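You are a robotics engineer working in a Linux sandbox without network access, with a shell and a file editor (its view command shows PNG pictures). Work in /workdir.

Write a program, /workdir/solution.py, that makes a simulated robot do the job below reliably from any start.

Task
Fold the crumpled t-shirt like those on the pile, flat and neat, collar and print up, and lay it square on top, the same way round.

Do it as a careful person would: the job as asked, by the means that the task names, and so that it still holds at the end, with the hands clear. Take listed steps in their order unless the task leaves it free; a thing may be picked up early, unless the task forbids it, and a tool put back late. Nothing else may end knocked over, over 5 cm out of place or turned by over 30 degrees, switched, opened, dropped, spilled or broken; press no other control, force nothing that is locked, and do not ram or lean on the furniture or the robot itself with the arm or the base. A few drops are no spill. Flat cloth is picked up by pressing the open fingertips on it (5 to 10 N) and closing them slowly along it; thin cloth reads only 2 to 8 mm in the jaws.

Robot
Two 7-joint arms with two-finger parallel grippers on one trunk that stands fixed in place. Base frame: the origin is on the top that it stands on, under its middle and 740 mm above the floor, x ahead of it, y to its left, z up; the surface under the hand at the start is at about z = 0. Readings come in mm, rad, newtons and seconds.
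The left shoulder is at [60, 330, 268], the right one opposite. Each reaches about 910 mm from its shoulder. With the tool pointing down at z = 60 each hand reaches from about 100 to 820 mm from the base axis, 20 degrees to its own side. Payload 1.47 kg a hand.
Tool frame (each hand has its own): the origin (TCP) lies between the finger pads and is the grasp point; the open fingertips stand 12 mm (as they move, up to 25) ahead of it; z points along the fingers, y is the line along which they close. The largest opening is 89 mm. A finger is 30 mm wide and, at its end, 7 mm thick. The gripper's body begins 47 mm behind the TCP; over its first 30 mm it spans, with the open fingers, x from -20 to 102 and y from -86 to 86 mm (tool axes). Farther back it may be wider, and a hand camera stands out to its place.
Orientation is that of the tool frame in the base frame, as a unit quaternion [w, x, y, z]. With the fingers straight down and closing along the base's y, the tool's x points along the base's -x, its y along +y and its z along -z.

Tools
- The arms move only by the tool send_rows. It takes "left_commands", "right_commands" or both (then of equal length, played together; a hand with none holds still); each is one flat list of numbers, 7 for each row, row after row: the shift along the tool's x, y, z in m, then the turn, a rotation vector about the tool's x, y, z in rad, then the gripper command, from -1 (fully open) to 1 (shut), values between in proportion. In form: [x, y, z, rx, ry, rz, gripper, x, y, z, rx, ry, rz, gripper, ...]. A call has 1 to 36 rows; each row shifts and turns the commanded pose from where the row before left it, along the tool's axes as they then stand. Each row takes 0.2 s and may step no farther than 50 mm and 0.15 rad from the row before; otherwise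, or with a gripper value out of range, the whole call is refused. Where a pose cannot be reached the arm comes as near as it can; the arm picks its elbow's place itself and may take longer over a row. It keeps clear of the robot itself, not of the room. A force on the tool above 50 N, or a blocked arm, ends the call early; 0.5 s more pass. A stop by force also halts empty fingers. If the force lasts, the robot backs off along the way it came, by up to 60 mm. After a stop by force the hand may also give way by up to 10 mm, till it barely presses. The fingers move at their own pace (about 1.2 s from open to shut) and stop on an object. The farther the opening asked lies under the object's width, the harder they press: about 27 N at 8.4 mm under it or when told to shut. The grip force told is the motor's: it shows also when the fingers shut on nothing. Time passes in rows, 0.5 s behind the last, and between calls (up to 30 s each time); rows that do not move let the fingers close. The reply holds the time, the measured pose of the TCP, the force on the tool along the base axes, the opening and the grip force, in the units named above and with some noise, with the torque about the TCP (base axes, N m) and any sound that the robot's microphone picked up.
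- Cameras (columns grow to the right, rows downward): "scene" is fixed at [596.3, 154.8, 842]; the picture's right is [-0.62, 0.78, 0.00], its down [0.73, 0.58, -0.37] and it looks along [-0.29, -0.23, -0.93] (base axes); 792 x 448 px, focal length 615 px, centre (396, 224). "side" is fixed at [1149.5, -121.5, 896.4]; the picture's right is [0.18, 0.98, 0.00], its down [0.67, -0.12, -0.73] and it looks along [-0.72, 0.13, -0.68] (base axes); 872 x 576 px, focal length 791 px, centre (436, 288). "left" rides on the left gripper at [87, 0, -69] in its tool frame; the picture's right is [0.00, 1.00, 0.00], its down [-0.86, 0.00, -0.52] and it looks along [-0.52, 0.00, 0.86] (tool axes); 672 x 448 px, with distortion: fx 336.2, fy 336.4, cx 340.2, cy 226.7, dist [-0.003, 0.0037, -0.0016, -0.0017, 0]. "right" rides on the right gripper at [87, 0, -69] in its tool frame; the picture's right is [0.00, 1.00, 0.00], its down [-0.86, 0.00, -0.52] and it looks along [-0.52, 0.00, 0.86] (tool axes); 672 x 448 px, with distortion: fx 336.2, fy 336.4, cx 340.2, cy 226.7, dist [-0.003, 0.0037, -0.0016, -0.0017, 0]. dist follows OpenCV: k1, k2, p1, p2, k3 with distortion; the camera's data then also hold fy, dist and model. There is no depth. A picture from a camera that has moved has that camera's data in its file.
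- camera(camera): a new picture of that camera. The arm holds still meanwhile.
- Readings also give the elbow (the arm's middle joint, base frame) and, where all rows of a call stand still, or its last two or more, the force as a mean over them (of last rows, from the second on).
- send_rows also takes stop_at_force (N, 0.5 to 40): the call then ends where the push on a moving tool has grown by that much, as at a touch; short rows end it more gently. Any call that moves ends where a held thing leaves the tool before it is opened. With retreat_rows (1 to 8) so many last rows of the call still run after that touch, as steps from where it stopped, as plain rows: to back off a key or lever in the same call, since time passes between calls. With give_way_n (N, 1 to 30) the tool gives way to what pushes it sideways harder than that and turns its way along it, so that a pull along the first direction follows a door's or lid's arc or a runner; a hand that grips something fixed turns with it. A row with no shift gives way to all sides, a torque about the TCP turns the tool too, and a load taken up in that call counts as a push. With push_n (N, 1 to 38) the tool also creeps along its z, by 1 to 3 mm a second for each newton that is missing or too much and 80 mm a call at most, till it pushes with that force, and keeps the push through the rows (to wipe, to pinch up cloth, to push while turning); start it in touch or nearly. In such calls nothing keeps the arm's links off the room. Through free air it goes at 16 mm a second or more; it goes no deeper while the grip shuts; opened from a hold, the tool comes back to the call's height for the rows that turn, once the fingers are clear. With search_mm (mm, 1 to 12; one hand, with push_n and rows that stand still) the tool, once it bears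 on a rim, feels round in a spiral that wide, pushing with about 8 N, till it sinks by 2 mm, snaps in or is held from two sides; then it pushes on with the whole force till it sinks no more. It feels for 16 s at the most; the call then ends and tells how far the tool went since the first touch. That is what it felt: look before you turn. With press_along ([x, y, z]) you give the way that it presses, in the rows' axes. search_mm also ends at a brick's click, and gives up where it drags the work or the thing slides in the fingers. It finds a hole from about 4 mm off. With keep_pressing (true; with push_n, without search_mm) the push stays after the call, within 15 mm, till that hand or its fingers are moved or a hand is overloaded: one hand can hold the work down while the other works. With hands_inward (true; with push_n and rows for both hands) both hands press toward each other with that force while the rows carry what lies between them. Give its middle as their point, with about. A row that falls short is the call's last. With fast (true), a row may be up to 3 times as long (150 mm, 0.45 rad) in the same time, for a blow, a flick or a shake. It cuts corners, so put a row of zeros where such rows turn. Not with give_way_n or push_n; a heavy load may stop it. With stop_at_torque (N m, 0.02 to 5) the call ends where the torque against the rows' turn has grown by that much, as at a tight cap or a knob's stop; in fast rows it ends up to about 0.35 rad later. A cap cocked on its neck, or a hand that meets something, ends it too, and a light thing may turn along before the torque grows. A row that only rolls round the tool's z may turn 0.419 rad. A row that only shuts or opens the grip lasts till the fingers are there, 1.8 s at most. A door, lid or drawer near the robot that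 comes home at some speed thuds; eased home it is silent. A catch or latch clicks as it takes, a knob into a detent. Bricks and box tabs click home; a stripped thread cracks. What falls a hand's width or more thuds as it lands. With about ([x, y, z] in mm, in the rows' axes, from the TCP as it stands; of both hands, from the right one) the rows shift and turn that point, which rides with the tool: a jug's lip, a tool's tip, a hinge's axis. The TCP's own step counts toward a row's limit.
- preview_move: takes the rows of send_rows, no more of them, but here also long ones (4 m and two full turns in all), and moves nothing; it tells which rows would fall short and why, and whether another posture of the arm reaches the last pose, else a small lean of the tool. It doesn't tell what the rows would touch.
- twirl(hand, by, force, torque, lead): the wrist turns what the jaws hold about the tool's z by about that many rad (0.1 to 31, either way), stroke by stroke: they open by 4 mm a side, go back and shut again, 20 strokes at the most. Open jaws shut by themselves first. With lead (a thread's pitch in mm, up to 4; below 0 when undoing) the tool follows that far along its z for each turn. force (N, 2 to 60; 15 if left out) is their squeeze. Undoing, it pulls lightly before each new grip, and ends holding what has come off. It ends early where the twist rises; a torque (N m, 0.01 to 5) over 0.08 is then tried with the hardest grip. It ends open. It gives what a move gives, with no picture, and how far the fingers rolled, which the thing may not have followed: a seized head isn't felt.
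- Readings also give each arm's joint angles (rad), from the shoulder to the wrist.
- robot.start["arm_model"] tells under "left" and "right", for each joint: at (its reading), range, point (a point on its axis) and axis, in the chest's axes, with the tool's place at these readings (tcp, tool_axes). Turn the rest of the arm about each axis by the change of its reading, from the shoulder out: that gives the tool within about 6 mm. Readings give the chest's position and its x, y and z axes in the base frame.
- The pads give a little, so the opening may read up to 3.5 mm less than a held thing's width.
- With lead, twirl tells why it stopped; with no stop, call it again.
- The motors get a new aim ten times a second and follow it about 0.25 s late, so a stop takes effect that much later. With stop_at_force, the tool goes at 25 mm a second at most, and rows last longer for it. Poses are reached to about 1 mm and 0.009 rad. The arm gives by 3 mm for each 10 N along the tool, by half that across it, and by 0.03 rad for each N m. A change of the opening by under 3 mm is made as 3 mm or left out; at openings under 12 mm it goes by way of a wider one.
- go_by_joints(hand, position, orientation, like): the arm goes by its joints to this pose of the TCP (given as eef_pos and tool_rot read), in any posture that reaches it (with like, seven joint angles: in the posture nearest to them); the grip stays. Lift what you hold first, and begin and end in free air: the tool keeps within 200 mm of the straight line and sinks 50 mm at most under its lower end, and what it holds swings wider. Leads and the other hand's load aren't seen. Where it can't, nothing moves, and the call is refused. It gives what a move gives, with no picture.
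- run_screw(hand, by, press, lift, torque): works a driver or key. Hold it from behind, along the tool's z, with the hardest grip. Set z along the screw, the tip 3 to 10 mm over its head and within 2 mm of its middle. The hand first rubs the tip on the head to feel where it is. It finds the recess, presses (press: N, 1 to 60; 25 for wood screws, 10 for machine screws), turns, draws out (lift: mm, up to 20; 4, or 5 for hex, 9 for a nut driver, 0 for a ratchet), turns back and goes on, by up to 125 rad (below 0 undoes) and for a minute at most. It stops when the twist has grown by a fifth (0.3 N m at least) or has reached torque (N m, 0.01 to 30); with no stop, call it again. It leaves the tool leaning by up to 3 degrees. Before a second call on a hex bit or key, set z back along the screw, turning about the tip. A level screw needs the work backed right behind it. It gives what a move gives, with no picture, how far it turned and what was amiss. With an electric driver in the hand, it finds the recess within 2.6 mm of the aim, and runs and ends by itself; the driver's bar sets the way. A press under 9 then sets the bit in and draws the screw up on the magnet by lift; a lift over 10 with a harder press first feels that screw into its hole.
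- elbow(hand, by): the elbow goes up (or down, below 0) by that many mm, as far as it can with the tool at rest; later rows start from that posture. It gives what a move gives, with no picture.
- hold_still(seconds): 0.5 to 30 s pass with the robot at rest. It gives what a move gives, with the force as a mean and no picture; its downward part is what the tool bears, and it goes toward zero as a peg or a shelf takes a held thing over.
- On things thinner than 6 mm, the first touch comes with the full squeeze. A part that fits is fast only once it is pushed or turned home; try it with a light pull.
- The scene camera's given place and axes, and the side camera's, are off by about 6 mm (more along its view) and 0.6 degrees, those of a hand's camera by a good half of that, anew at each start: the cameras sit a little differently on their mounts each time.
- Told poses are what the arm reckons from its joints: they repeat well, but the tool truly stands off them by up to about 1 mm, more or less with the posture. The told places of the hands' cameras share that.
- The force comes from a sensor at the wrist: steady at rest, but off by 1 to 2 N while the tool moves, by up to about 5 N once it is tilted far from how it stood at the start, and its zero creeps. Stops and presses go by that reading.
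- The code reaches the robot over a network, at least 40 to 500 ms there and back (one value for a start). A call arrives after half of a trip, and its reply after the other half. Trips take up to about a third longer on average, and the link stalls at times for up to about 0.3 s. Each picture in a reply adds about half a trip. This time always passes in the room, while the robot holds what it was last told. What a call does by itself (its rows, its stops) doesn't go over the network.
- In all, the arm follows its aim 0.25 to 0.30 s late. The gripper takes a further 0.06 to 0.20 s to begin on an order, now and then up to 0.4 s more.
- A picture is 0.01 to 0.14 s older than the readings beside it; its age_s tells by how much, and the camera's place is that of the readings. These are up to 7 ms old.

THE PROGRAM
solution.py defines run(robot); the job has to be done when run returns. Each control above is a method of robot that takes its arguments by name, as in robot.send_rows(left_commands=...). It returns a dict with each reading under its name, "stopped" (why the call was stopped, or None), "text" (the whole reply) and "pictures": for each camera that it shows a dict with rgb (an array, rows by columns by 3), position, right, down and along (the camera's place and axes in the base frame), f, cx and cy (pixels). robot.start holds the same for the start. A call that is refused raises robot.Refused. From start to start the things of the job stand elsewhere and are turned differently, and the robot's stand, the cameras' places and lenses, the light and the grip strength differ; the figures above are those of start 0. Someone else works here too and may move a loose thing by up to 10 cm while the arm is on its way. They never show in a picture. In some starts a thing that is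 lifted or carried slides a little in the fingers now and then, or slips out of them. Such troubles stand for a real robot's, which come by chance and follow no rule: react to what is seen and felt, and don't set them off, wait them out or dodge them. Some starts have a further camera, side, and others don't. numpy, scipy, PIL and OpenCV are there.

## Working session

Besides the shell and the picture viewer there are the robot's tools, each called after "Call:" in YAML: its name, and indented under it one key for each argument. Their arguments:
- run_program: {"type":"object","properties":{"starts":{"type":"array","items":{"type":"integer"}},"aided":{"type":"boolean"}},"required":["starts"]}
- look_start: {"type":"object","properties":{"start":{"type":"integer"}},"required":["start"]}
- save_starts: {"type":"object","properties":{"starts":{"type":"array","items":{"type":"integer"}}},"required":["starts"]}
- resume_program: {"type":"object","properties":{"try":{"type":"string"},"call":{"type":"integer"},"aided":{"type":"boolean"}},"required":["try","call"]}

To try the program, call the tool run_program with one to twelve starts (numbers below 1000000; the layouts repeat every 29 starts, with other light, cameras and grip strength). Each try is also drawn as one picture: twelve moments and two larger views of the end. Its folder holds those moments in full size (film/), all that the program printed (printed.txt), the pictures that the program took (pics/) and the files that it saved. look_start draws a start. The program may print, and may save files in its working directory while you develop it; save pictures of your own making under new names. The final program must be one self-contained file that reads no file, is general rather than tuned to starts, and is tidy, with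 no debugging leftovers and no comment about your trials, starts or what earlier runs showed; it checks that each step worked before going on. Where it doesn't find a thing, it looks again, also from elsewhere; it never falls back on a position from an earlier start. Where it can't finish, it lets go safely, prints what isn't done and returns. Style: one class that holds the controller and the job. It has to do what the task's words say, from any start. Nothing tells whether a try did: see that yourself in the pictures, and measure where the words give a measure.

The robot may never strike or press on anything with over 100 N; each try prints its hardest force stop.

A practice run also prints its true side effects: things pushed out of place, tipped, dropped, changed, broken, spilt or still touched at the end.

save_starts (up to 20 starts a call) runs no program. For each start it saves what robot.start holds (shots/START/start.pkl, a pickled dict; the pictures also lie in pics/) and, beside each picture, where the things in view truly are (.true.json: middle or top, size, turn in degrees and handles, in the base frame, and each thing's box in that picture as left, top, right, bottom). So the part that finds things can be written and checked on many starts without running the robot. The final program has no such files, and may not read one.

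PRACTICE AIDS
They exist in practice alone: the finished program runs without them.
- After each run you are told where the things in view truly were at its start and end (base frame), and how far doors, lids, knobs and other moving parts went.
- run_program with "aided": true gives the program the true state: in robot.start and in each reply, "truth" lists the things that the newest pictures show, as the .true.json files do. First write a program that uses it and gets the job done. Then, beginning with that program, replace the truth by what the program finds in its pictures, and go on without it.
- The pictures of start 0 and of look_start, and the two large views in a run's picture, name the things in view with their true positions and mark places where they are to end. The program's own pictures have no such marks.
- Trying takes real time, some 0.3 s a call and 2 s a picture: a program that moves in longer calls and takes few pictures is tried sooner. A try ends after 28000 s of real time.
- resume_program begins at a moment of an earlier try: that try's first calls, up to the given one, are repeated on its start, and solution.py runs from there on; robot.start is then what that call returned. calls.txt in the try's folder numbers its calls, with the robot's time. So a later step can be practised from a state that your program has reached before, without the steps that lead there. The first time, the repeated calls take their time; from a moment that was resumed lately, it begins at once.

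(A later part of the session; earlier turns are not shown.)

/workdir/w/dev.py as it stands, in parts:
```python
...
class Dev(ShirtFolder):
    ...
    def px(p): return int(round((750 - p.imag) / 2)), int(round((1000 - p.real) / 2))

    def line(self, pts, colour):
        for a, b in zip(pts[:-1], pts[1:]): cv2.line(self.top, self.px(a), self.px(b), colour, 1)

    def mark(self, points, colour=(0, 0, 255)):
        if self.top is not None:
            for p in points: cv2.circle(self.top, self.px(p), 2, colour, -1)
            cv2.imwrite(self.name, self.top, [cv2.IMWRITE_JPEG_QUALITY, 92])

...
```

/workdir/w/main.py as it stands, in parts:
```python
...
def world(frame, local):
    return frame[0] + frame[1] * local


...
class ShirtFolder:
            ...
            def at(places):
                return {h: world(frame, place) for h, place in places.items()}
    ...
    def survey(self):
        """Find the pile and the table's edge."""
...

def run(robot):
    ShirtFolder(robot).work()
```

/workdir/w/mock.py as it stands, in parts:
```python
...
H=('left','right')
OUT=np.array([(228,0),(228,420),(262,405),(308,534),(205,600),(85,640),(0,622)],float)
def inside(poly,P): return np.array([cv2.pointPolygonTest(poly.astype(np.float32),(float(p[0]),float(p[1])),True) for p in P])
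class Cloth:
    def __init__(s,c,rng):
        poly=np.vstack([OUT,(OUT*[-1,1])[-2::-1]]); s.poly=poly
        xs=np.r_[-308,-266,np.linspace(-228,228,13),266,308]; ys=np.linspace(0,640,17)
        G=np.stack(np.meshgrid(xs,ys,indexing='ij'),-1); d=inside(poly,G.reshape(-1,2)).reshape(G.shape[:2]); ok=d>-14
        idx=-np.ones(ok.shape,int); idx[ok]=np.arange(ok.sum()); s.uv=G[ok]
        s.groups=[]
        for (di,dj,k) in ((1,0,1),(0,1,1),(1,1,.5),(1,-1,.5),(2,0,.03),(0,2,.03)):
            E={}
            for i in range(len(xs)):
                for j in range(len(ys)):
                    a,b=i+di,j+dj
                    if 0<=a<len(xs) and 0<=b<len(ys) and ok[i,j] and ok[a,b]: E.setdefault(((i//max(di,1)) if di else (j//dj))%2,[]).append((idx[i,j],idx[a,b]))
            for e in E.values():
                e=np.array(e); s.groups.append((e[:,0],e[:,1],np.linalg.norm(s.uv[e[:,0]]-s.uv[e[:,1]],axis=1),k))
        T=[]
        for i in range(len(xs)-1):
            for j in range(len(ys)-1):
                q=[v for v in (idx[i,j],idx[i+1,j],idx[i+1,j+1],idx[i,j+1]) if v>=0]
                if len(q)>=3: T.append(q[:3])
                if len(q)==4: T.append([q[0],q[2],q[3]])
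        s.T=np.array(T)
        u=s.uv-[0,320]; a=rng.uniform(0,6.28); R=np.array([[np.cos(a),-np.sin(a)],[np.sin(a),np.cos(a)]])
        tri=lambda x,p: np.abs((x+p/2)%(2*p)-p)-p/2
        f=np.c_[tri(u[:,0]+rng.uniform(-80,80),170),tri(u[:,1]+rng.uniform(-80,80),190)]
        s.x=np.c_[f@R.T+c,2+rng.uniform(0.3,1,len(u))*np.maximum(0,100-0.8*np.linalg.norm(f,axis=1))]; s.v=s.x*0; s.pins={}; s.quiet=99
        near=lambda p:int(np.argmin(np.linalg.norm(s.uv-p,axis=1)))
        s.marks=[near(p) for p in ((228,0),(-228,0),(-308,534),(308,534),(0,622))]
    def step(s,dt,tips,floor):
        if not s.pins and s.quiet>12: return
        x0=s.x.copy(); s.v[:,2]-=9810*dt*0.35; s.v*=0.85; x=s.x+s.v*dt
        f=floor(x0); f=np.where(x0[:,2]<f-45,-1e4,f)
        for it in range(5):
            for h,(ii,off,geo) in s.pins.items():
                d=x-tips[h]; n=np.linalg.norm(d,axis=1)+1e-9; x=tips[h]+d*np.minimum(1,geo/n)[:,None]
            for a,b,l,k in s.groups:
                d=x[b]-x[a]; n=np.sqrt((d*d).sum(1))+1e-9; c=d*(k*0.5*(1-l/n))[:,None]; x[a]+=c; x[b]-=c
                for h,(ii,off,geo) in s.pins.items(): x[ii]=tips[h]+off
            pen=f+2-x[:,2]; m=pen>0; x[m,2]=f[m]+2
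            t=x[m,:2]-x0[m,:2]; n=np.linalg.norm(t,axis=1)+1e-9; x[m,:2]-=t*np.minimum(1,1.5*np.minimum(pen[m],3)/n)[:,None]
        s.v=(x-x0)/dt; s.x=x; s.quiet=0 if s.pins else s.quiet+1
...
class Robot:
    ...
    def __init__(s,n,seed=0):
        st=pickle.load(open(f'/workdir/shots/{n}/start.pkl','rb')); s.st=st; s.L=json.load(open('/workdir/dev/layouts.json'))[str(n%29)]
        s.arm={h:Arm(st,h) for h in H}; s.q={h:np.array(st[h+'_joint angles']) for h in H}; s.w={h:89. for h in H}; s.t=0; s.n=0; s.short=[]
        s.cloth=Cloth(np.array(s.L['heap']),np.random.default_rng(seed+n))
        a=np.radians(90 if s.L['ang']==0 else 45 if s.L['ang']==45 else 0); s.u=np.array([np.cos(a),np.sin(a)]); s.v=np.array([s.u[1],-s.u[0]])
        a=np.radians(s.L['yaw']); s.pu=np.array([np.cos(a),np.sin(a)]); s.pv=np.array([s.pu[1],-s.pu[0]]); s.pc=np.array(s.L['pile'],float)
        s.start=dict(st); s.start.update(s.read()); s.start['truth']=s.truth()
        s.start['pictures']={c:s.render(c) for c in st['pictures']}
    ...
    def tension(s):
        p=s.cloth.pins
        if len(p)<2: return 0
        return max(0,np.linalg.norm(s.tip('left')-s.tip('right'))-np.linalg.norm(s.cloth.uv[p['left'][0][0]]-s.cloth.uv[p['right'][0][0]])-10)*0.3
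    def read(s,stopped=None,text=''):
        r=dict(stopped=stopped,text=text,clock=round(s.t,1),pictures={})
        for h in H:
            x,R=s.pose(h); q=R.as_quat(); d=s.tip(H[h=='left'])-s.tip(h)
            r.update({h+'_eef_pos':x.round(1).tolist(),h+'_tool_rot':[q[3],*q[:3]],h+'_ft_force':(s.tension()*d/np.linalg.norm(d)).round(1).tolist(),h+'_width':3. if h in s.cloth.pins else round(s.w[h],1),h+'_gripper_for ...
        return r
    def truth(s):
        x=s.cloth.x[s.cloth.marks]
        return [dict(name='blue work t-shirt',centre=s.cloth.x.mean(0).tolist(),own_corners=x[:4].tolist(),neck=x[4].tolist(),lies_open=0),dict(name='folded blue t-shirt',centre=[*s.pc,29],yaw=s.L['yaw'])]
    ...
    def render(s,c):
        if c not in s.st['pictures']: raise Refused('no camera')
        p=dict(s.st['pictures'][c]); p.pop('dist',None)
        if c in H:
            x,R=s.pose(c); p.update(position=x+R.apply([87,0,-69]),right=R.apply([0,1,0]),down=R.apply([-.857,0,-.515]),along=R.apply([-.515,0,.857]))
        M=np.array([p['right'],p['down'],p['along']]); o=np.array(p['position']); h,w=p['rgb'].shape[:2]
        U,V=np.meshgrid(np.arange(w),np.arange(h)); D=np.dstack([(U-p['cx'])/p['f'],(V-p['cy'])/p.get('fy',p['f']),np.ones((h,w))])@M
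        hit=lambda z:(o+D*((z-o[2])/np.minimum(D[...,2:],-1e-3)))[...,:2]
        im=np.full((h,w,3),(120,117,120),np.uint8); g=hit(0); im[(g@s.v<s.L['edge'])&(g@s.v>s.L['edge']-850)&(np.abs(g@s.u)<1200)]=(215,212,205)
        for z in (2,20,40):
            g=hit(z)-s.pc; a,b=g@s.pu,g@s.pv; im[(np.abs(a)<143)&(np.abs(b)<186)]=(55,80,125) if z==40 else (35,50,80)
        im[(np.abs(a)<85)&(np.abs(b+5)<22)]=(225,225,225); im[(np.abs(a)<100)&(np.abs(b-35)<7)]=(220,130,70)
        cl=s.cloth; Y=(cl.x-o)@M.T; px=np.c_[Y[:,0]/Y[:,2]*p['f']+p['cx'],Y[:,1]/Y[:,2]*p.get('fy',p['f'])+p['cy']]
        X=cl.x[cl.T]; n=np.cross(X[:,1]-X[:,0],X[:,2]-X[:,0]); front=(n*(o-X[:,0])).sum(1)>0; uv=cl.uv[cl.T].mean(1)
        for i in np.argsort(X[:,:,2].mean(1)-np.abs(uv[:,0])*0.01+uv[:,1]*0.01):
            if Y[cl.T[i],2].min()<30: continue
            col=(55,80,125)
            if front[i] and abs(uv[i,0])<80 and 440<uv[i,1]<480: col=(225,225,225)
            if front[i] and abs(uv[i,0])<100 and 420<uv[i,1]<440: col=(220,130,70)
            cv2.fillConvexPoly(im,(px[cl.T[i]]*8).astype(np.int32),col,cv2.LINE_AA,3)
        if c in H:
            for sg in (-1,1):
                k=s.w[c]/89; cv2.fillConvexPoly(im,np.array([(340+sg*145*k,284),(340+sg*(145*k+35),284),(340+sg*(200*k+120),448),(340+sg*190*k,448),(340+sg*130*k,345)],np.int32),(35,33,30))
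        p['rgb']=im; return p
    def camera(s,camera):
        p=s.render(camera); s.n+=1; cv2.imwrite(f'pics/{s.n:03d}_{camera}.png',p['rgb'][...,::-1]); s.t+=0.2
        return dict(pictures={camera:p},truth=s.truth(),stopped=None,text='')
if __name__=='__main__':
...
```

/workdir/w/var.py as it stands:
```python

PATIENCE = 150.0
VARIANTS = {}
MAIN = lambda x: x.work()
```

```bash
cd /workdir/w; python3 - <<'E'
s=open('mock.py').read()
s=s.replace("OUT=np.array([(228,0),(228,420),(262,405),(308,534),(205,600),(85,640),(0,622)],float)","os.environ['MOCK']='1'\nOUT=np.array([(238,0),(238,400),(288,380),(365,510),(200,625),(143,647),(72,685),(0,665)],float)")
s=s.replace("xs=np.r_[-308,-266,np.linspace(-228,228,13),266,308]; ys=np.linspace(0,640,17)","xs=np.r_[-365,-322,-280,np.linspace(-238,238,15),280,322,365]; ys=np.linspace(0,685,20); s.xs,s.ys=xs,ys")
s=s.replace("s.uv=G[ok]","s.uv=G[ok]; s.idx=idx")
s=s.replace("((228,0),(-228,0),(-308,534),(308,534),(0,622))","((238,0),(-238,0),(-365,510),(365,510),(0,665))")
s=s.replace("[0]])-10)*0.3","[0]])-5)*0.15")
s=s.replace("""    def step(s,dt""","""    def at(s,u,v):
        i=np.searchsorted(s.xs,u)-1; j=np.searchsorted(s.ys,v)-1; a=(u-s.xs[i])/(s.xs[i+1]-s.xs[i]); b=(v-s.ys[j])/(s.ys[j+1]-s.ys[j]); X=lambda p,q:s.x[s.idx[i+p,j+q]]
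        return (1-a)*(1-b)*X(0,0)+a*(1-b)*X(1,0)+(1-a)*b*X(0,1)+a*b*X(1,1)
    def step(s,dt""")
s=s.replace("im[(np.abs(a)<143)&(np.abs(b)<186)]","im[(np.abs(a)<137)&(np.abs(b-3)<175)]")
s=s.replace("im[(np.abs(a)<85)&(np.abs(b+5)<22)]=(225,225,225); im[(np.abs(a)<100)&(np.abs(b-35)<7)]=(220,130,70)","im[(np.abs(a)<80)&(np.abs(b-8)<18)]=(225,225,225); im[(np.abs(a)<92)&(np.abs(b-41)<6)]=(220,130,70)")
a=s.index("            if front[i] and abs(uv[i,0])<80"); b=s.index("            cv2.fillConvexPoly(im,(px[cl.T[i]]")
s=s[:a]+s[b:]
s=s.replace("""        if c in H:
            for sg in""","""        for v0,v1,col in ((478,512,(225,225,225)),(454,466,(220,130,70))):
            for u0 in range(-85,85,17):
                Q=np.array([cl.at(*q) for q in ((u0,v0),(u0+17,v0),(u0+17,v1),(u0,v1))]); Z=(Q-o)@M.T
                if Z[:,2].min()>30 and np.cross(Q[1]-Q[0],Q[3]-Q[0])@(o-Q[0])>0:
                    cv2.fillConvexPoly(im,(np.c_[Z[:,0]/Z[:,2]*p['f']+p['cx'],Z[:,1]/Z[:,2]*p.get('fy',p['f'])+p['cy']]*8).astype(np.int32),col,cv2.LINE_AA,3)
        if c in H:
            for sg in""")
s=s.replace("s.start['truth']=s.truth()","pass").replace("truth=s.truth(),","")
open('mock.py','w').write(s)
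E
cat > build.sh <<'E'
#!/bin/bash
cd /workdir/w; python3 - <<'P'
m=open('main.py').read(); m=m[:m.rindex('def run(robot)')]
open('../solution.py','w').write(m+open('dev.py').read()+open('var.py').read())
P
E
chmod +x build.sh; sed -i 's/PATIENCE = 150.0/PATIENCE = 30.0/' var.py; ./build.sh; (time python3 mock.py ../solution.py 0) 2>&1 | tail -20; cut -c1-200 mock/0/log.txt | head -150
```

```text
variant {}
clock 185.9 stage inspect [np.float64(-134.4), 190.0, np.float64(101.2), np.float64(131.3)]
== 0 t=186 u -202..127 v -181..186 short []

real	0m16.152s
user	0m16.006s
sys	0m0.452s
[0] t=0 w=0 variant 596 {'run': 110, 'halve_w': 42, 'halve_pull': 3.5, 'tuck_w': 62, 'tuck_pull': 4.5, 'tuck_in': 22, 'turn_z': 255, 'stack_w': 64, 'stack_in': 35, 'stack_end': 24, 'stack_f': 8, 'stac
[0] t=0 w=0 ===== survey
[1] t=3 w=0      go_b  |l [390, 230, 520, -17, 34, -10] w=89.0 F=[-0.0, -0.0, -0.0] q=[0.3, -0.8, 0.0, 2.0, 0.0, 1.3, -0.0] |r [373, -121, 324, 180, 0, 0] w=89.0 F=[0.0, 0.0, 0.0] q=[1.1, -0.4, -0.4, 
[2] t=6 w=0      go_b  |l [390, 230, 520, -17, 34, -10] w=89.0 F=[-0.0, -0.0, -0.0] q=[0.3, -0.8, 0.0, 2.0, 0.0, 1.3, -0.0] |r [390, -230, 520, 17, 34, 10] w=89.0 F=[0.0, 0.0, 0.0] q=[0.3, -0.8, 0.0, 
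[4] t=6 w=1    PRINTS [[(535, 422), '-178.0deg']]
[4] t=6 w=1    FIND_PILE True
[4] t=6 w=1 ===== open_out
[5] t=10 w=1      send  |l [568, 28, 45, -31, 0, 0] w=58.0 F=[-0.0, -0.0, 0.0] q=[0.5, 0.6, 0.0, 1.7, -0.0, 0.9, 0.0] |r [379, -416, 470, -15, 30, -8] w=89.0 F=[0.0, 0.0, -0.0] q=[-0.2, -0.9, -0.0, 2.
[6] t=10 w=1      send  |l [568, 28, 45, -31, 0, 0] w=3.0 F=[-0.0, -0.0, 0.0] q=[0.5, 0.6, 0.0, 1.7, -0.0, 0.9, 0.0] |r [379, -416, 470, -15, 30, -8] w=89.0 F=[0.0, 0.0, -0.0] q=[-0.2, -0.9, -0.0, 2.2
[6] t=10 w=1    PLAN [np.float64(0.6), [(456, -174), '52.0deg']]
[7] t=14 w=1      send  |l [431, -206, 520, -55, 20, -29] w=3.0 F=[-0.0, -0.0, -0.0] q=[0.9, 0.2, 0.0, 1.1, -0.0, 1.2, 0.0] |r [379, -416, 470, -15, 30, -8] w=89.0 F=[0.0, 0.0, 0.0] q=[-0.3, -0.9, -0.
[8] t=17 w=2      send  |l [665, 94, 180, -21, 0, 0] w=3.0 F=[-0.0, -0.0, 0.0] q=[0.4, 0.7, -0.1, 1.2, 0.0, 1.3, -0.0] |r [379, -416, 470, -15, 30, -8] w=89.0 F=[0.0, 0.0, -0.0] q=[-0.3, -0.9, -0.0, 2
[9] t=19 w=2      send  |l [665, 94, 180, -21, 0, 0] w=3.0 F=[-0.0, -0.0, 0.0] q=[0.4, 0.7, -0.1, 1.2, 0.0, 1.3, -0.0] |r [363, -211, 340, 22, 29, 11] w=89.0 F=[0.0, 0.0, -0.0] q=[0.2, -1.0, 0.1, 2.6,
[10] t=19 w=2 PINCH {'r': (611, 23)} [np.float64(56.9)] {}
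[11] t=22 w=2      send  |l [665, 94, 180, -21, 0, 0] w=3.0 F=[-0.0, -0.0, -0.0] q=[0.4, 0.7, -0.1, 1.2, 0.0, 1.3, -0.0] |r [610, 23, 21, 57, 11, 17] w=42.0 F=[0.0, 0.0, 0.0] q=[0.5, 0.7, 0.1, 1.8, 0.
[12] t=25 w=2      send  |l [665, 94, 180, -21, 0, 0] w=3.0 F=[-0.0, -0.0, -0.0] q=[0.4, 0.7, -0.1, 1.2, 0.0, 1.3, -0.0] |r [610, 23, 3, 57, 11, 17] w=3.0 F=[0.0, 0.0, 0.0] q=[0.5, 0.7, 0.0, 1.8, 0.4,
[13] t=25 w=2      send  |l [665, 94, 180, -21, 0, 0] w=70.0 F=[-0.0, -0.0, -0.0] q=[0.4, 0.7, -0.1, 1.2, 0.0, 1.3, -0.0] |r [610, 23, 3, 57, 11, 17] w=3.0 F=[0.0, 0.0, 0.0] q=[0.5, 0.7, 0.0, 1.8, 0.4
[13] t=25 w=2    PLAN [np.float64(1.1), [(588, 30), '-70.0deg']]
[13] t=25 w=2 GAP -35
[14] t=30 w=3      send  |l [379, 415, 470, 15, 30, 8] w=70.0 F=[0.0, -0.0, 0.0] q=[-0.1, -0.9, -0.1, 2.2, -0.1, 1.3, 0.1] |r [574, 68, 800, 38, 66, 51] w=3.0 F=[-0.0, 0.0, -0.0] q=[0.7, 0.1, -0.0, 1.
[15] t=33 w=3      send  |l [379, 415, 470, 15, 30, 8] w=70.0 F=[0.0, -0.0, -0.0] q=[-0.1, -0.9, -0.1, 2.2, -0.1, 1.3, 0.1] |r [704, -290, 460, 4, 26, 2] w=3.0 F=[-0.0, 0.0, 0.0] q=[0.1, 0.3, -0.1, 1.
[16] t=35 w=3      send  |l [501, 79, 340, -30, 27, -15] w=89.0 F=[0.0, -0.0, 0.0] q=[0.4, -0.3, 0.1, 2.2, 0.0, 0.7, -0.0] |r [704, -290, 460, 4, 26, 2] w=3.0 F=[-0.0, 0.0, -0.0] q=[0.1, 0.3, -0.1, 1.
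[17] t=35 w=3 PINCH {'l': (489, 94)} [np.float64(-61.1)] {}
[18] t=38 w=3      send  |l [489, 94, 16, -61, 0, 0] w=42.0 F=[0.0, -0.0, 0.0] q=[0.5, 0.4, 0.0, 2.2, -0.0, 0.6, -0.6] |r [704, -290, 460, 4, 26, 2] w=3.0 F=[-0.0, 0.0, -0.0] q=[0.1, 0.3, -0.1, 1.1, 0
[19] t=40 w=4      send  |l [489, 95, 3, -61, 0, 0] w=3.0 F=[0.0, -0.0, 0.0] q=[0.5, 0.4, 0.0, 2.2, -0.0, 0.6, -0.6] |r [704, -290, 460, 4, 26, 2] w=3.0 F=[-0.0, 0.0, -0.0] q=[0.1, 0.3, -0.1, 1.1, 0.0
[19] t=40 w=4    PLAN [np.float64(8.3), [(240, -294), '8.0deg']]
[19] t=40 w=4    PLAN [np.float64(1.9), [(600, -192), '-170.0deg']]
[20] t=44 w=4      send  |l [597, 0, 540, -32, 30, -18] w=3.0 F=[0.0, -0.0, -0.0] q=[0.6, 0.2, -0.0, 1.1, 0.0, 1.3, -0.0] |r [662, -374, 540, -4, 32, -2] w=3.0 F=[-0.0, 0.0, 0.0] q=[-0.0, 0.1, -0.0, 1
[21] t=47 w=4      send  |l [592, 25, 540, -80, 29, -16] w=3.0 F=[0.0, -0.0, 0.0] q=[0.5, 0.2, 0.0, 1.1, -0.0, 1.3, -0.9] |r [667, -398, 540, 100, 33, -4] w=3.0 F=[-0.0, 0.0, -0.0] q=[-0.1, 0.1, 0.0, 
[22] t=49 w=5      send  |l [563, 187, 540, -80, 20, -6] w=3.0 F=[0.6, -3.6, 0.0] q=[0.3, 0.1, -0.0, 1.1, 0.0, 1.6, -1.1] |r [695, -561, 540, 100, 39, -14] w=3.0 F=[-0.6, 3.6, -0.0] q=[-0.3, 0.2, -0.0
[22] t=49 w=5    STRETCH 759.7
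[23] t=50 w=5      send  |l [564, 181, 535, -80, 20, -6] w=3.0 F=[0.3, -1.8, -0.0] q=[0.3, 0.1, -0.0, 1.1, 0.0, 1.6, -1.1] |r [694, -555, 535, 100, 39, -14] w=3.0 F=[-0.3, 1.8, 0.0] q=[-0.3, 0.2, -0.0
[24] t=54 w=5      send  |l [151, 108, 140, -80, 0, 0] w=3.0 F=[0.3, -1.8, 0.0] q=[0.9, -0.8, 0.2, 2.9, 0.2, 1.1, -0.4] |r [281, -628, 140, 100, 0, 0] w=3.0 F=[-0.3, 1.8, -0.0] q=[-0.8, -0.2, -0.1, 2.
[25] t=54 w=5      send  |l [151, 108, 140, -80, 0, 0] w=60.0 F=[0.0, -0.0, -0.0] q=[1.0, -0.8, 0.2, 2.9, 0.2, 1.1, -0.4] |r [281, -628, 140, 100, 0, 0] w=3.0 F=[-0.0, 0.0, 0.0] q=[-0.8, -0.2, -0.1, 2
[26] t=56 w=5      send  |l [151, 108, 230, -80, 0, 0] w=60.0 F=[0.0, -0.0, -0.0] q=[1.0, -0.9, 0.1, 2.6, 0.1, 1.4, -0.3] |r [281, -628, 140, 100, 0, 0] w=3.0 F=[-0.0, 0.0, 0.0] q=[-0.8, -0.2, -0.1, 2
[27] t=58 w=6      send  |l [474, -128, 400, -48, 21, -23] w=89.0 F=[-0.0, -0.0, -0.0] q=[0.8, 0.0, -0.0, 1.7, 0.0, 0.9, -0.0] |r [281, -628, 140, 100, 0, 0] w=3.0 F=[0.0, 0.0, 0.0] q=[-0.8, -0.2, -0.
[28] t=58 w=6    BORDER [np.float64(154.4), '19.4deg', np.float64(106.6)]
[28] t=58 w=6    BORDER [np.float64(131.5), '-16.6deg', np.float64(48.0)]
[28] t=58 w=6    FIND_HEM None
[28] t=58 w=6 PINCH {'l': (561, -157)} [np.float64(-170.0)] {}
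[29] t=61 w=6      send  |l [561, -157, 19, 10, 10, 2] w=42.0 F=[-0.0, -0.0, 0.0] q=[0.9, 0.9, -0.1, 1.2, -0.1, 0.9, 1.1] |r [281, -628, 140, 100, 0, 0] w=3.0 F=[0.0, 0.0, -0.0] q=[-0.8, -0.2, -0.1, 2
[30] t=63 w=6      send  |l [561, -157, 3, 10, 10, 2] w=3.0 F=[-0.0, -0.0, 0.0] q=[0.8, 1.0, -0.0, 1.2, -0.2, 0.9, 1.1] |r [281, -628, 140, 100, 0, 0] w=3.0 F=[0.0, 0.0, -0.0] q=[-0.8, -0.2, -0.1, 2.5
[30] t=63 w=6    PLAN [np.float64(4.0), [(234, -330), '2.0deg']]
[30] t=63 w=6    PLAN [np.float64(3.2), [(546, -312), '178.0deg']]
[31] t=68 w=7      send  |l [582, -123, 540, -41, 33, -29] w=3.0 F=[-0.0, -0.0, -0.0] q=[0.7, 0.3, 0.0, 1.1, -0.0, 1.0, 0.0] |r [569, -503, 540, -19, 22, -7] w=3.0 F=[0.0, 0.0, 0.0] q=[-0.4, 0.1, 0.0,
[32] t=72 w=7      send  |l [583, -98, 540, -92, 33, -27] w=3.0 F=[-0.0, -0.0, 0.0] q=[0.7, 0.2, 0.0, 1.1, -0.0, 1.1, -0.9] |r [568, -528, 540, 88, 22, -9] w=3.0 F=[0.0, 0.0, -0.0] q=[-0.4, 0.1, 0.0, 
[33] t=73 w=7      send force |l [588, 19, 540, -92, 27, -18] w=3.0 F=[-0.3, -8.4, -0.0] q=[0.5, 0.2, -0.0, 1.1, 0.0, 1.3, -1.1] |r [564, -645, 540, 88, 26, -15] w=3.0 F=[0.3, 8.4, 0.0] q=[-0.5, 0.1, 
[33] t=73 w=7    STRETCH 664.4
[34] t=75 w=7      send  |l [587, 13, 535, -92, 27, -17] w=3.0 F=[-0.2, -6.5, 0.0] q=[0.5, 0.2, -0.0, 1.1, 0.0, 1.3, -1.1] |r [565, -638, 535, 88, 25, -15] w=3.0 F=[0.2, 6.5, -0.0] q=[-0.5, 0.1, -0.0,
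[35] t=78 w=7      send  |l [168, 28, 140, -92, 0, 0] w=3.0 F=[-0.2, -6.6, 0.0] q=[1.1, -0.4, 0.2, 2.7, 0.1, 0.9, -0.4] |r [145, -624, 140, 81, 0, 0] w=3.0 F=[0.2, 6.6, -0.0] q=[-1.1, -0.5, -0.2, 2.7,
[36] t=79 w=7      send  |l [168, 28, 140, -92, 0, 0] w=3.0 F=[-0.0, -0.0, 0.0] q=[1.1, -0.4, 0.2, 2.7, 0.1, 0.9, -0.4] |r [145, -624, 140, 81, 0, 0] w=60.0 F=[0.0, 0.0, -0.0] q=[-1.2, -0.5, -0.1, 2.7
[37] t=80 w=7      send  |l [168, 28, 140, -92, 0, 0] w=3.0 F=[-0.0, -0.0, 0.0] q=[1.1, -0.4, 0.2, 2.7, 0.1, 0.9, -0.4] |r [145, -624, 230, 81, 0, 0] w=60.0 F=[0.0, 0.0, -0.0] q=[-1.2, -0.6, -0.1, 2.5
[38] t=83 w=7      send  |l [168, 28, 140, -92, 0, 0] w=3.0 F=[0.0, -0.0, 0.0] q=[1.1, -0.4, 0.2, 2.7, 0.1, 0.9, -0.4] |r [386, -315, 400, 3, 31, 1] w=89.0 F=[-0.0, 0.0, -0.0] q=[-0.7, -1.1, 0.3, 2.4,
[39] t=83 w=8    BORDER [np.float64(230.4), '-1.0deg', np.float64(12.6)]
[39] t=83 w=8    BORDER [np.float64(102.7), '-1.5deg', np.float64(17.7)]
[39] t=83 w=8    FIND_HEM [[(579, -307), '175.5deg'], 236.5]
[40] t=84 w=8      send  |l [128, 29, 70, -92, 0, 0] w=3.0 F=[0.0, -0.0, 0.0] q=[1.2, -0.3, 0.2, 2.8, 0.1, 0.7, -0.3] |r [386, -315, 400, 3, 31, 1] w=89.0 F=[-0.0, 0.0, -0.0] q=[-0.7, -1.1, 0.3, 2.4, 
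[41] t=85 w=8      send  |l [128, 29, 70, -92, 0, 0] w=60.0 F=[0.0, -0.0, 0.0] q=[1.2, -0.3, 0.1, 2.8, 0.1, 0.7, -0.3] |r [386, -315, 400, 3, 31, 1] w=89.0 F=[-0.0, 0.0, -0.0] q=[-0.7, -1.1, 0.3, 2.4,
[42] t=86 w=8      send  |l [128, 29, 160, -92, 0, 0] w=60.0 F=[0.0, -0.0, 0.0] q=[1.3, -0.5, 0.1, 2.6, 0.0, 1.0, -0.3] |r [386, -315, 400, 3, 31, 1] w=89.0 F=[-0.0, 0.0, -0.0] q=[-0.7, -1.1, 0.3, 2.4
[42] t=86 w=8 ===== lay_out
[42] t=86 w=8    PLAN [np.float64(87.3), [(450, -246), '14.0deg']]
[42] t=86 w=8    PLAN [np.float64(124.9), [(360, -390), '-162.0deg']]
[42] t=86 w=8 PINCH {'l': (591, -88), 'r': (548, -523)} [np.float64(265.5), {'l': (110, -102), 'r': (217, -533)}] {}
[43] t=89 w=8      send  |l [590, -88, 16, -95, 0, 0] w=42.0 F=[-0.0, -0.0, -0.0] q=[0.7, 0.9, -0.0, 1.2, 0.0, 1.0, -1.0] |r [548, -523, 16, -95, 0, 0] w=42.0 F=[0.0, 0.0, 0.0] q=[-0.4, 0.5, 0.0, 2.0,
[44] t=92 w=8      send  |l [590, -88, 3, -95, 0, 0] w=3.0 F=[-0.0, -0.0, -0.0] q=[0.7, 1.0, -0.0, 1.2, 0.0, 1.0, -1.0] |r [548, -524, 3, -95, 0, 0] w=3.0 F=[0.0, 0.0, 0.0] q=[-0.4, 0.5, 0.0, 2.0, -0.
[45] t=94 w=8      send  |l [501, -81, 300, -95, 0, 0] w=3.0 F=[-0.0, -0.0, 0.0] q=[0.7, 0.5, 0.0, 1.1, -0.0, 1.5, -0.9] |r [458, -517, 300, -95, 0, 0] w=3.0 F=[0.0, 0.0, -0.0] q=[-0.4, -0.1, -0.0, 1.
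[46] t=94 w=8      send force |l [502, -60, 300, -95, 0, 0] w=3.0 F=[-0.4, -4.6, 0.0] q=[0.7, 0.4, -0.0, 1.2, 0.0, 1.5, -0.9] |r [456, -537, 300, -95, 0, 0] w=3.0 F=[0.4, 4.6, -0.0] q=[-0.5, -0.1, -0.
[46] t=94 w=8    STRETCH 478.9
[47] t=98 w=8      send  |l [645, 46, 705, -75, 58, -28] w=3.0 F=[0.9, -3.6, 0.0] q=[0.5, 0.1, -0.0, 1.1, 0.0, 0.8, -0.9] |r [760, -413, 705, -75, 73, -9] w=3.0 F=[-0.9, 3.6, -0.0] q=[-0.2, 0.2, 0.0, 
[48] t=103 w=9      send  |l [179, -70, 260, -75, 0, 0] w=3.0 F=[0.9, -3.6, -0.0] q=[1.1, -0.2, 0.1, 2.1, 0.0, 1.2, -0.1] |r [294, -529, 260, -75, 0, 0] w=3.0 F=[-0.9, 3.6, 0.0] q=[-0.6, -0.6, -0.1, 2
[50] t=103 w=9    PRINTS []
[51] t=105 w=9      send  |l [296, -41, 610, -75, 13, -21] w=3.0 F=[0.9, -3.6, 0.0] q=[1.0, -0.1, -0.0, 1.1, -0.0, 1.7, -0.3] |r [410, -500, 610, -75, 19, -9] w=3.0 F=[-0.9, 3.6, -0.0] q=[-0.5, -0.2, 
[51] t=105 w=9 GAP -29
[52] t=108 w=9      send  |l [39, -245, 705, -71, -2, -56] w=3.0 F=[1.1, -3.5, -0.0] q=[1.5, -0.0, 0.1, 1.1, 0.0, 1.1, 0.4] |r [186, -695, 705, -71, 13, -39] w=3.0 F=[-1.1, 3.5, 0.0] q=[-1.0, -0.3, -0
[52] t=108 w=9 GAP -5
[53] t=112 w=10      send  |l [496, -97, 260, -71, 0, 0] w=3.0 F=[1.1, -3.5, -0.0] q=[0.8, 0.5, -0.1, 1.2, 0.0, 1.4, -0.5] |r [642, -547, 260, -71, 0, 0] w=3.0 F=[-1.1, 3.5, 0.0] q=[-0.4, 0.5, 0.1, 1.
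[55] t=112 w=10    PRINTS [[(323, -389), '-167.5deg']]
[56] t=114 w=10      send  |l [570, -81, 32, -71, 0, 0] w=3.0 F=[0.4, -1.4, -0.0] q=[0.7, 0.8, -0.0, 1.3, 0.0, 1.0, -0.6] |r [711, -517, 32, -71, 0, 0] w=3.0 F=[-0.4, 1.4, 0.0] q=[-0.3, 0.9, 0.0, 1.2,
[57] t=115 w=10      send  |l [570, -81, 32, -71, 0, 0] w=50.0 F=[0.0, -0.0, -0.0] q=[0.7, 0.8, -0.0, 1.3, 0.0, 1.0, -0.6] |r [711, -517, 32, -71, 0, 0] w=50.0 F=[-0.0, 0.0, 0.0] q=[-0.3, 0.9, 0.0, 1.
[58] t=116 w=10      send  |l [570, -81, 122, -71, 0, 0] w=50.0 F=[0.0, -0.0, -0.0] q=[0.7, 0.7, -0.0, 1.2, 0.0, 1.2, -0.6] |r [711, -517, 122, -71, 1, 0] w=50.0 F=[-0.0, 0.0, 0.0] q=[-0.3, 0.8, 0.0, 
[58] t=116 w=10 ===== halve
[59] t=119 w=10      send  |l [297, -156, 435, -64, 14, -28] w=89.0 F=[-0.0, -0.0, 0.0] q=[1.0, -0.2, 0.1, 1.8, 0.0, 1.0, -0.0] |r [266, -489, 435, -38, 24, -19] w=89.0 F=[0.0, 0.0, -0.0] q=[-0.4, -1.
[61] t=119 w=11    PRINTS []
[61] t=119 w=11    FIND_PILE False
[61] t=119 w=11    PRINTS [[(315, -387), '-166.6deg']]
[61] t=119 w=11    PLAN [np.float64(5.3), [(516, -210), '-164.0deg']]
[61] t=119 w=11 PINCH {'l': (387, -144), 'r': (507, -569)} [np.float64(-74.3), {'l': (565, 33), 'r': (686, -390)}] {'opening': 42}
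[62] t=122 w=11      send  |l [387, -144, 16, -74, 0, 0] w=42.0 F=[0.0, -0.0, -0.0] q=[1.0, 0.6, -0.0, 1.8, 0.0, 0.8, -0.3] |r [507, -569, 16, -74, 0, 0] w=42.0 F=[-0.0, 0.0, 0.0] q=[-0.5, 0.4, 0.0, 2
[63] t=125 w=11      send  |l [387, -144, 3, -74, 0, 0] w=3.0 F=[1.2, -4.2, -0.0] q=[1.0, 0.6, -0.0, 1.8, 0.0, 0.7, -0.3] |r [507, -570, 3, -74, 0, 0] w=3.0 F=[-1.2, 4.2, 0.0] q=[-0.5, 0.4, 0.0, 2.1, 
[64] t=126 w=11      send  |l [387, -144, 200, -74, 0, 0] w=3.0 F=[1.2, -4.2, 0.0] q=[1.0, 0.4, -0.0, 1.6, 0.0, 1.2, -0.3] |r [507, -570, 200, -74, 0, 0] w=3.0 F=[-1.2, 4.2, -0.0] q=[-0.5, 0.1, 0.0, 1
[65] t=127 w=11      send force |l [382, -128, 200, -74, 0, 0] w=3.0 F=[2.6, -9.1, 0.0] q=[1.0, 0.3, -0.0, 1.7, 0.0, 1.2, -0.3] |r [511, -586, 200, -74, 0, 0] w=3.0 F=[-2.6, 9.1, -0.0] q=[-0.5, 0.2, -
[65] t=127 w=11    STRETCH 476.1
[66] t=130 w=11      send  |l [196, -57, 374, -74, 0, 0] w=3.0 F=[2.4, -8.4, -0.0] q=[1.2, -0.2, 0.0, 1.8, 0.0, 1.6, -0.1] |r [326, -510, 374, -74, 0, 0] w=3.0 F=[-2.4, 8.4, 0.0] q=[-0.6, -0.5, -0.0, 
[67] t=133 w=11      send  |l [565, 33, 19, -74, -27, -8] w=3.0 F=[1.1, -3.8, 0.0] q=[0.4, 1.0, -0.1, 1.1, 0.4, 1.5, -1.0] |r [686, -390, 19, -74, -12, -9] w=3.0 F=[-1.1, 3.8, -0.0] q=[-0.1, 1.0, 0.0,
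[68] t=134 w=12      send  |l [565, 33, 19, -74, -27, -8] w=34.0 F=[0.0, -0.0, 0.0] q=[0.4, 1.0, -0.1, 1.1, 0.3, 1.5, -1.0] |r [686, -390, 19, -74, -12, -9] w=34.0 F=[-0.0, 0.0, -0.0] q=[-0.1, 1.0, 0.
[69] t=135 w=12      send  |l [594, 41, 109, -74, -21, -11] w=34.0 F=[0.0, -0.0, 0.0] q=[0.4, 0.8, -0.1, 1.1, 0.3, 1.5, -1.0] |r [714, -381, 109, -74, -4, -10] w=34.0 F=[-0.0, 0.0, -0.0] q=[-0.0, 0.8,
[69] t=135 w=12 ===== tuck
[70] t=138 w=12      send  |l [423, 2, 435, -42, 23, -21] w=89.0 F=[-0.0, -0.0, -0.0] q=[0.7, -0.4, 0.1, 2.0, 0.0, 1.0, -0.0] |r [397, -357, 435, -5, 31, -3] w=89.0 F=[0.0, 0.0, 0.0] q=[0.0, -0.9, -0.
[72] t=138 w=12    PRINTS []
[72] t=138 w=12    FIND_PILE False
[72] t=138 w=12    PRINTS [[(488, -214), '-165.1deg']]
[72] t=138 w=12    BORDER [np.float64(135.6), '-0.1deg', np.float64(1.2)]
[72] t=138 w=12    SQUARED [[(488, -214), '-165.2deg'], np.float64(-135.6)]
[72] t=138 w=12    PLAN [np.float64(2.8), [(426, -42), '-140.0deg']]
[72] t=138 w=12    PLAN [np.float64(1.5), [(396, -108), '140.0deg']]
[72] t=138 w=12    PLAN [np.float64(3.5), [(396, -6), '-136.0deg']]
[72] t=138 w=12    PLAN [np.float64(2.2), [(426, -72), '140.0deg']]
[72] t=138 w=12 PINCH {'l': (565, -46), 'r': (292, -118)} [np.float64(-165.2), {'l': (403, 156), 'r': (200, -41)}] {'opening': 62, 'force': 8, 'thickness': 12}
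[73] t=141 w=12      send  |l [565, -45, 22, 15, 0, 0] w=62.0 F=[-0.0, -0.0, -0.0] q=[0.7, 0.7, -0.0, 1.5, 0.0, 0.9, 0.9] |r [292, -117, 22, 15, 0, 0] w=62.0 F=[0.0, 0.0, 0.0] q=[0.6, -0.1, 0.2, 2.8, 
[74] t=144 w=13      send  |l [565, -45, 3, 15, 0, 0] w=3.0 F=[-3.6, -0.9, 0.0] q=[0.6, 0.8, -0.0, 1.5, 0.0, 0.9, 0.9] |r [292, -117, 3, 15, 0, 0] w=3.0 F=[3.6, 0.9, -0.0] q=[0.7, -0.0, 0.0, 2.8, 0.0,
[75] t=146 w=13      send  |l [582, -113, 200, 15, 5, -5] w=3.0 F=[-3.6, -0.9, 0.0] q=[0.7, 0.7, -0.0, 1.1, 0.0, 1.2, 1.0] |r [310, -185, 200, 15, 0, 0] w=3.0 F=[3.6, 0.9, -0.0] q=[0.6, -0.6, -0.1, 2.
[76] t=146 w=13      send  |l [596, -109, 200, 15, 6, -5] w=3.0 F=[-7.7, -2.0, -0.0] q=[0.7, 0.7, -0.0, 1.1, 0.0, 1.2, 0.9] |r [296, -189, 200, 15, 0, 0] w=3.0 F=[7.7, 2.0, 0.0] q=[0.6, -0.7, -0.0, 2.
[76] t=146 w=13    STRETCH 310.7
[77] t=150 w=13      send  |l [412, 164, 515, 44, 0, 0] w=3.0 F=[-5.3, -5.1, -0.0] q=[0.5, -0.0, -0.0, 1.1, -0.0, 2.0, 1.2] |r [191, -49, 515, 44, 0, 0] w=3.0 F=[5.3, 5.1, 0.0] q=[1.0, -0.3, 0.1, 1.4,
[77] t=150 w=13 GAP 8
[78] t=156 w=13      send  |l [403, 155, 28, 44, 18, -20] w=3.0 F=[-2.7, -2.6, -0.0] q=[0.7, 0.0, -0.1, 2.7, 1.8, 0.1, -0.4] |r [200, -41, 27, 44, 19, -20] w=3.0 F=[2.7, 2.6, 0.0] q=[1.0, 0.1, 0.4, 2.
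[79] t=157 w=13      send  |l [403, 156, 28, 44, 18, -20] w=34.0 F=[-0.0, -0.0, -0.0] q=[0.6, 0.0, -0.1, 2.7, 1.8, 0.1, -0.4] |r [200, -41, 27, 44, 19, -20] w=34.0 F=[0.0, 0.0, 0.0] q=[1.0, 0.1, 0.3, 
[79] t=157 w=13 GAP -10
[80] t=158 w=13      send  |l [383, 177, 118, 44, 15, -18] w=34.0 F=[-0.0, -0.0, -0.0] q=[0.3, -0.5, 0.1, 2.9, 0.5, 0.4, 0.7] |r [179, -20, 117, 44, 19, -20] w=34.0 F=[0.0, 0.0, 0.0] q=[1.3, -0.1, 0.2
[80] t=158 w=13 ===== stack
[80] t=158 w=13 GAP 0
[81] t=161 w=13      send  |l [297, 183, 435, -32, 26, -16] w=89.0 F=[-0.0, -0.0, 0.0] q=[0.6, -1.1, -0.0, 2.3, -0.0, 1.3, 0.0] |r [293, -214, 435, 26, 28, 14] w=89.0 F=[0.0, 0.0, -0.0] q=[0.8, -1.1, 
[83] t=161 w=14    PRINTS [[(535, 421), '-178.1deg']]
[83] t=161 w=14    FIND_PILE True
[83] t=161 w=14    PRINTS [[(414, -27), '-135.3deg']]
[83] t=161 w=14    BORDER [np.float64(134.4), '-0.7deg', np.float64(1.4)]
[83] t=161 w=14    SQUARED [[(414, -27), '-136.0deg'], np.float64(-134.4)]
[83] t=161 w=14    BORDER [np.float64(101.2), '1.9deg', np.float64(1.5)]
[83] t=161 w=14    BORDER [np.float64(131.3), '-1.4deg', np.float64(11.7)]
[84] t=164 w=14      send  |l [397, 400, 435, 12, 30, 6] w=89.0 F=[-0.0, -0.0, 0.0] q=[0.0, -0.9, -0.1, 2.3, -0.2, 1.2, 0.1] |r [293, -214, 435, 26, 28, 14] w=89.0 F=[0.0, 0.0, -0.0] q=[0.8, -1.1, -0.
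[85] t=164 w=14    PRINTS [[(535, 421), '-178.0deg']]
[85] t=164 w=14    FIND_PILE True
[85] t=164 w=14 PINCH {'l': (426, 119), 'r': (539, 2)} [{'l': np.float64(-46.0), 'r': np.float64(-46.0)}, {'l': (630, 506), 'r': (636, 343)}] {'opening': 64, 'force': 8, 'thickness': 22}
[86] t=167 w=14      send  |l [426, 119, 32, 114, 0, 0] w=64.0 F=[0.0, -0.0, 0.0] q=[0.3, 0.2, 0.2, 2.4, -0.0, 0.6, 2.5] |r [539, 2, 32, -46, 0, 0] w=64.0 F=[-0.0, 0.0, -0.0] q=[0.6, 0.6, 0.0, 1.7, -0
[87] t=170 w=14      send  |l [426, 119, 3, 114, 0, 0] w=3.0 F=[0.0, -0.0, 0.0] q=[0.5, 0.2, 0.0, 2.4, -0.0, 0.5, 2.5] |r [539, 2, 3, -46, 0, 0] w=3.0 F=[-0.0, 0.0, -0.0] q=[0.6, 0.6, 0.0, 1.8, -0.0, 
[88] t=172 w=14      send  |l [355, 50, 200, 111, 0, 0] w=3.0 F=[0.0, -0.0, 0.0] q=[0.7, -0.2, 0.1, 2.3, 0.0, 1.1, 2.7] |r [467, -67, 200, -46, 0, 0] w=3.0 F=[-0.0, 0.0, -0.0] q=[0.6, 0.1, -0.0, 2.0, 
[89] t=175 w=15      send  |l [305, 497, 376, 69, 0, 0] w=3.0 F=[0.0, -0.0, -0.0] q=[-0.2, -0.6, -0.3, 2.1, -0.1, 1.7, 0.8] |r [311, 330, 375, -86, 9, 24] w=3.0 F=[-0.0, 0.0, 0.0] q=[1.2, 0.5, 0.0, 1.
[90] t=179 w=15      send  |l [630, 506, 111, 69, -17, 2] w=3.0 F=[0.0, -0.0, -0.0] q=[-0.3, 0.8, 0.0, 1.1, -0.1, 1.5, 1.0] |r [636, 343, 111, -86, 24, 60] w=3.0 F=[-0.0, 0.0, 0.0] q=[0.5, 1.3, 0.7, 0
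[91] t=180 w=15      send  |l [630, 506, 111, 69, -17, 2] w=34.0 F=[0.0, -0.0, -0.0] q=[-0.3, 0.8, 0.0, 1.1, -0.1, 1.5, 1.0] |r [636, 343, 111, -86, 24, 60] w=34.0 F=[-0.0, 0.0, 0.0] q=[0.5, 1.3, 0.7,
[92] t=181 w=15      send  |l [660, 507, 201, 69, -7, 5] w=34.0 F=[0.0, -0.0, -0.0] q=[-0.2, 0.7, 0.0, 1.1, -0.1, 1.5, 1.0] |r [666, 344, 201, -86, 28, 64] w=34.0 F=[-0.0, 0.0, 0.0] q=[0.6, 1.2, 0.6, 
[92] t=181 w=15 SIZE [np.float64(-134.4), 190.0, np.float64(101.2), np.float64(131.3)]
[92] t=181 w=15 ===== inspect
[93] t=186 w=15      send  |l [407, 521, 435, 29, 27, 15] w=89.0 F=[0.0, -0.0, 0.0] q=[-0.4, -0.7, -0.1, 2.2, -0.1, 1.1, 0.1] |r [424, 172, 435, 54, 19, 27] w=89.0 F=[-0.0, 0.0, -0.0] q=[0.9, 0.0, 0.0
```

```bash
cd /workdir/w; cat > var.py <<'E'

VARIANTS = {}
MAIN = lambda x: (x.survey(), x.mark([]), x.line(world(x.pile, PILE_MIDDLE + np.array([180 + 140j, 180 - 140j, -180 - 140j, -180 + 140j, 180 + 140j])), (0, 200, 0)), x.line(world(x.brink, np.array([-1500j, 1500j])), (0, 200, 200)), x.mark([]), print(R(x.pile), R((x.brink[0]/x.brink[1]).real), R(x.brink[1])))
E
./build.sh
```

```text
(no output)
```

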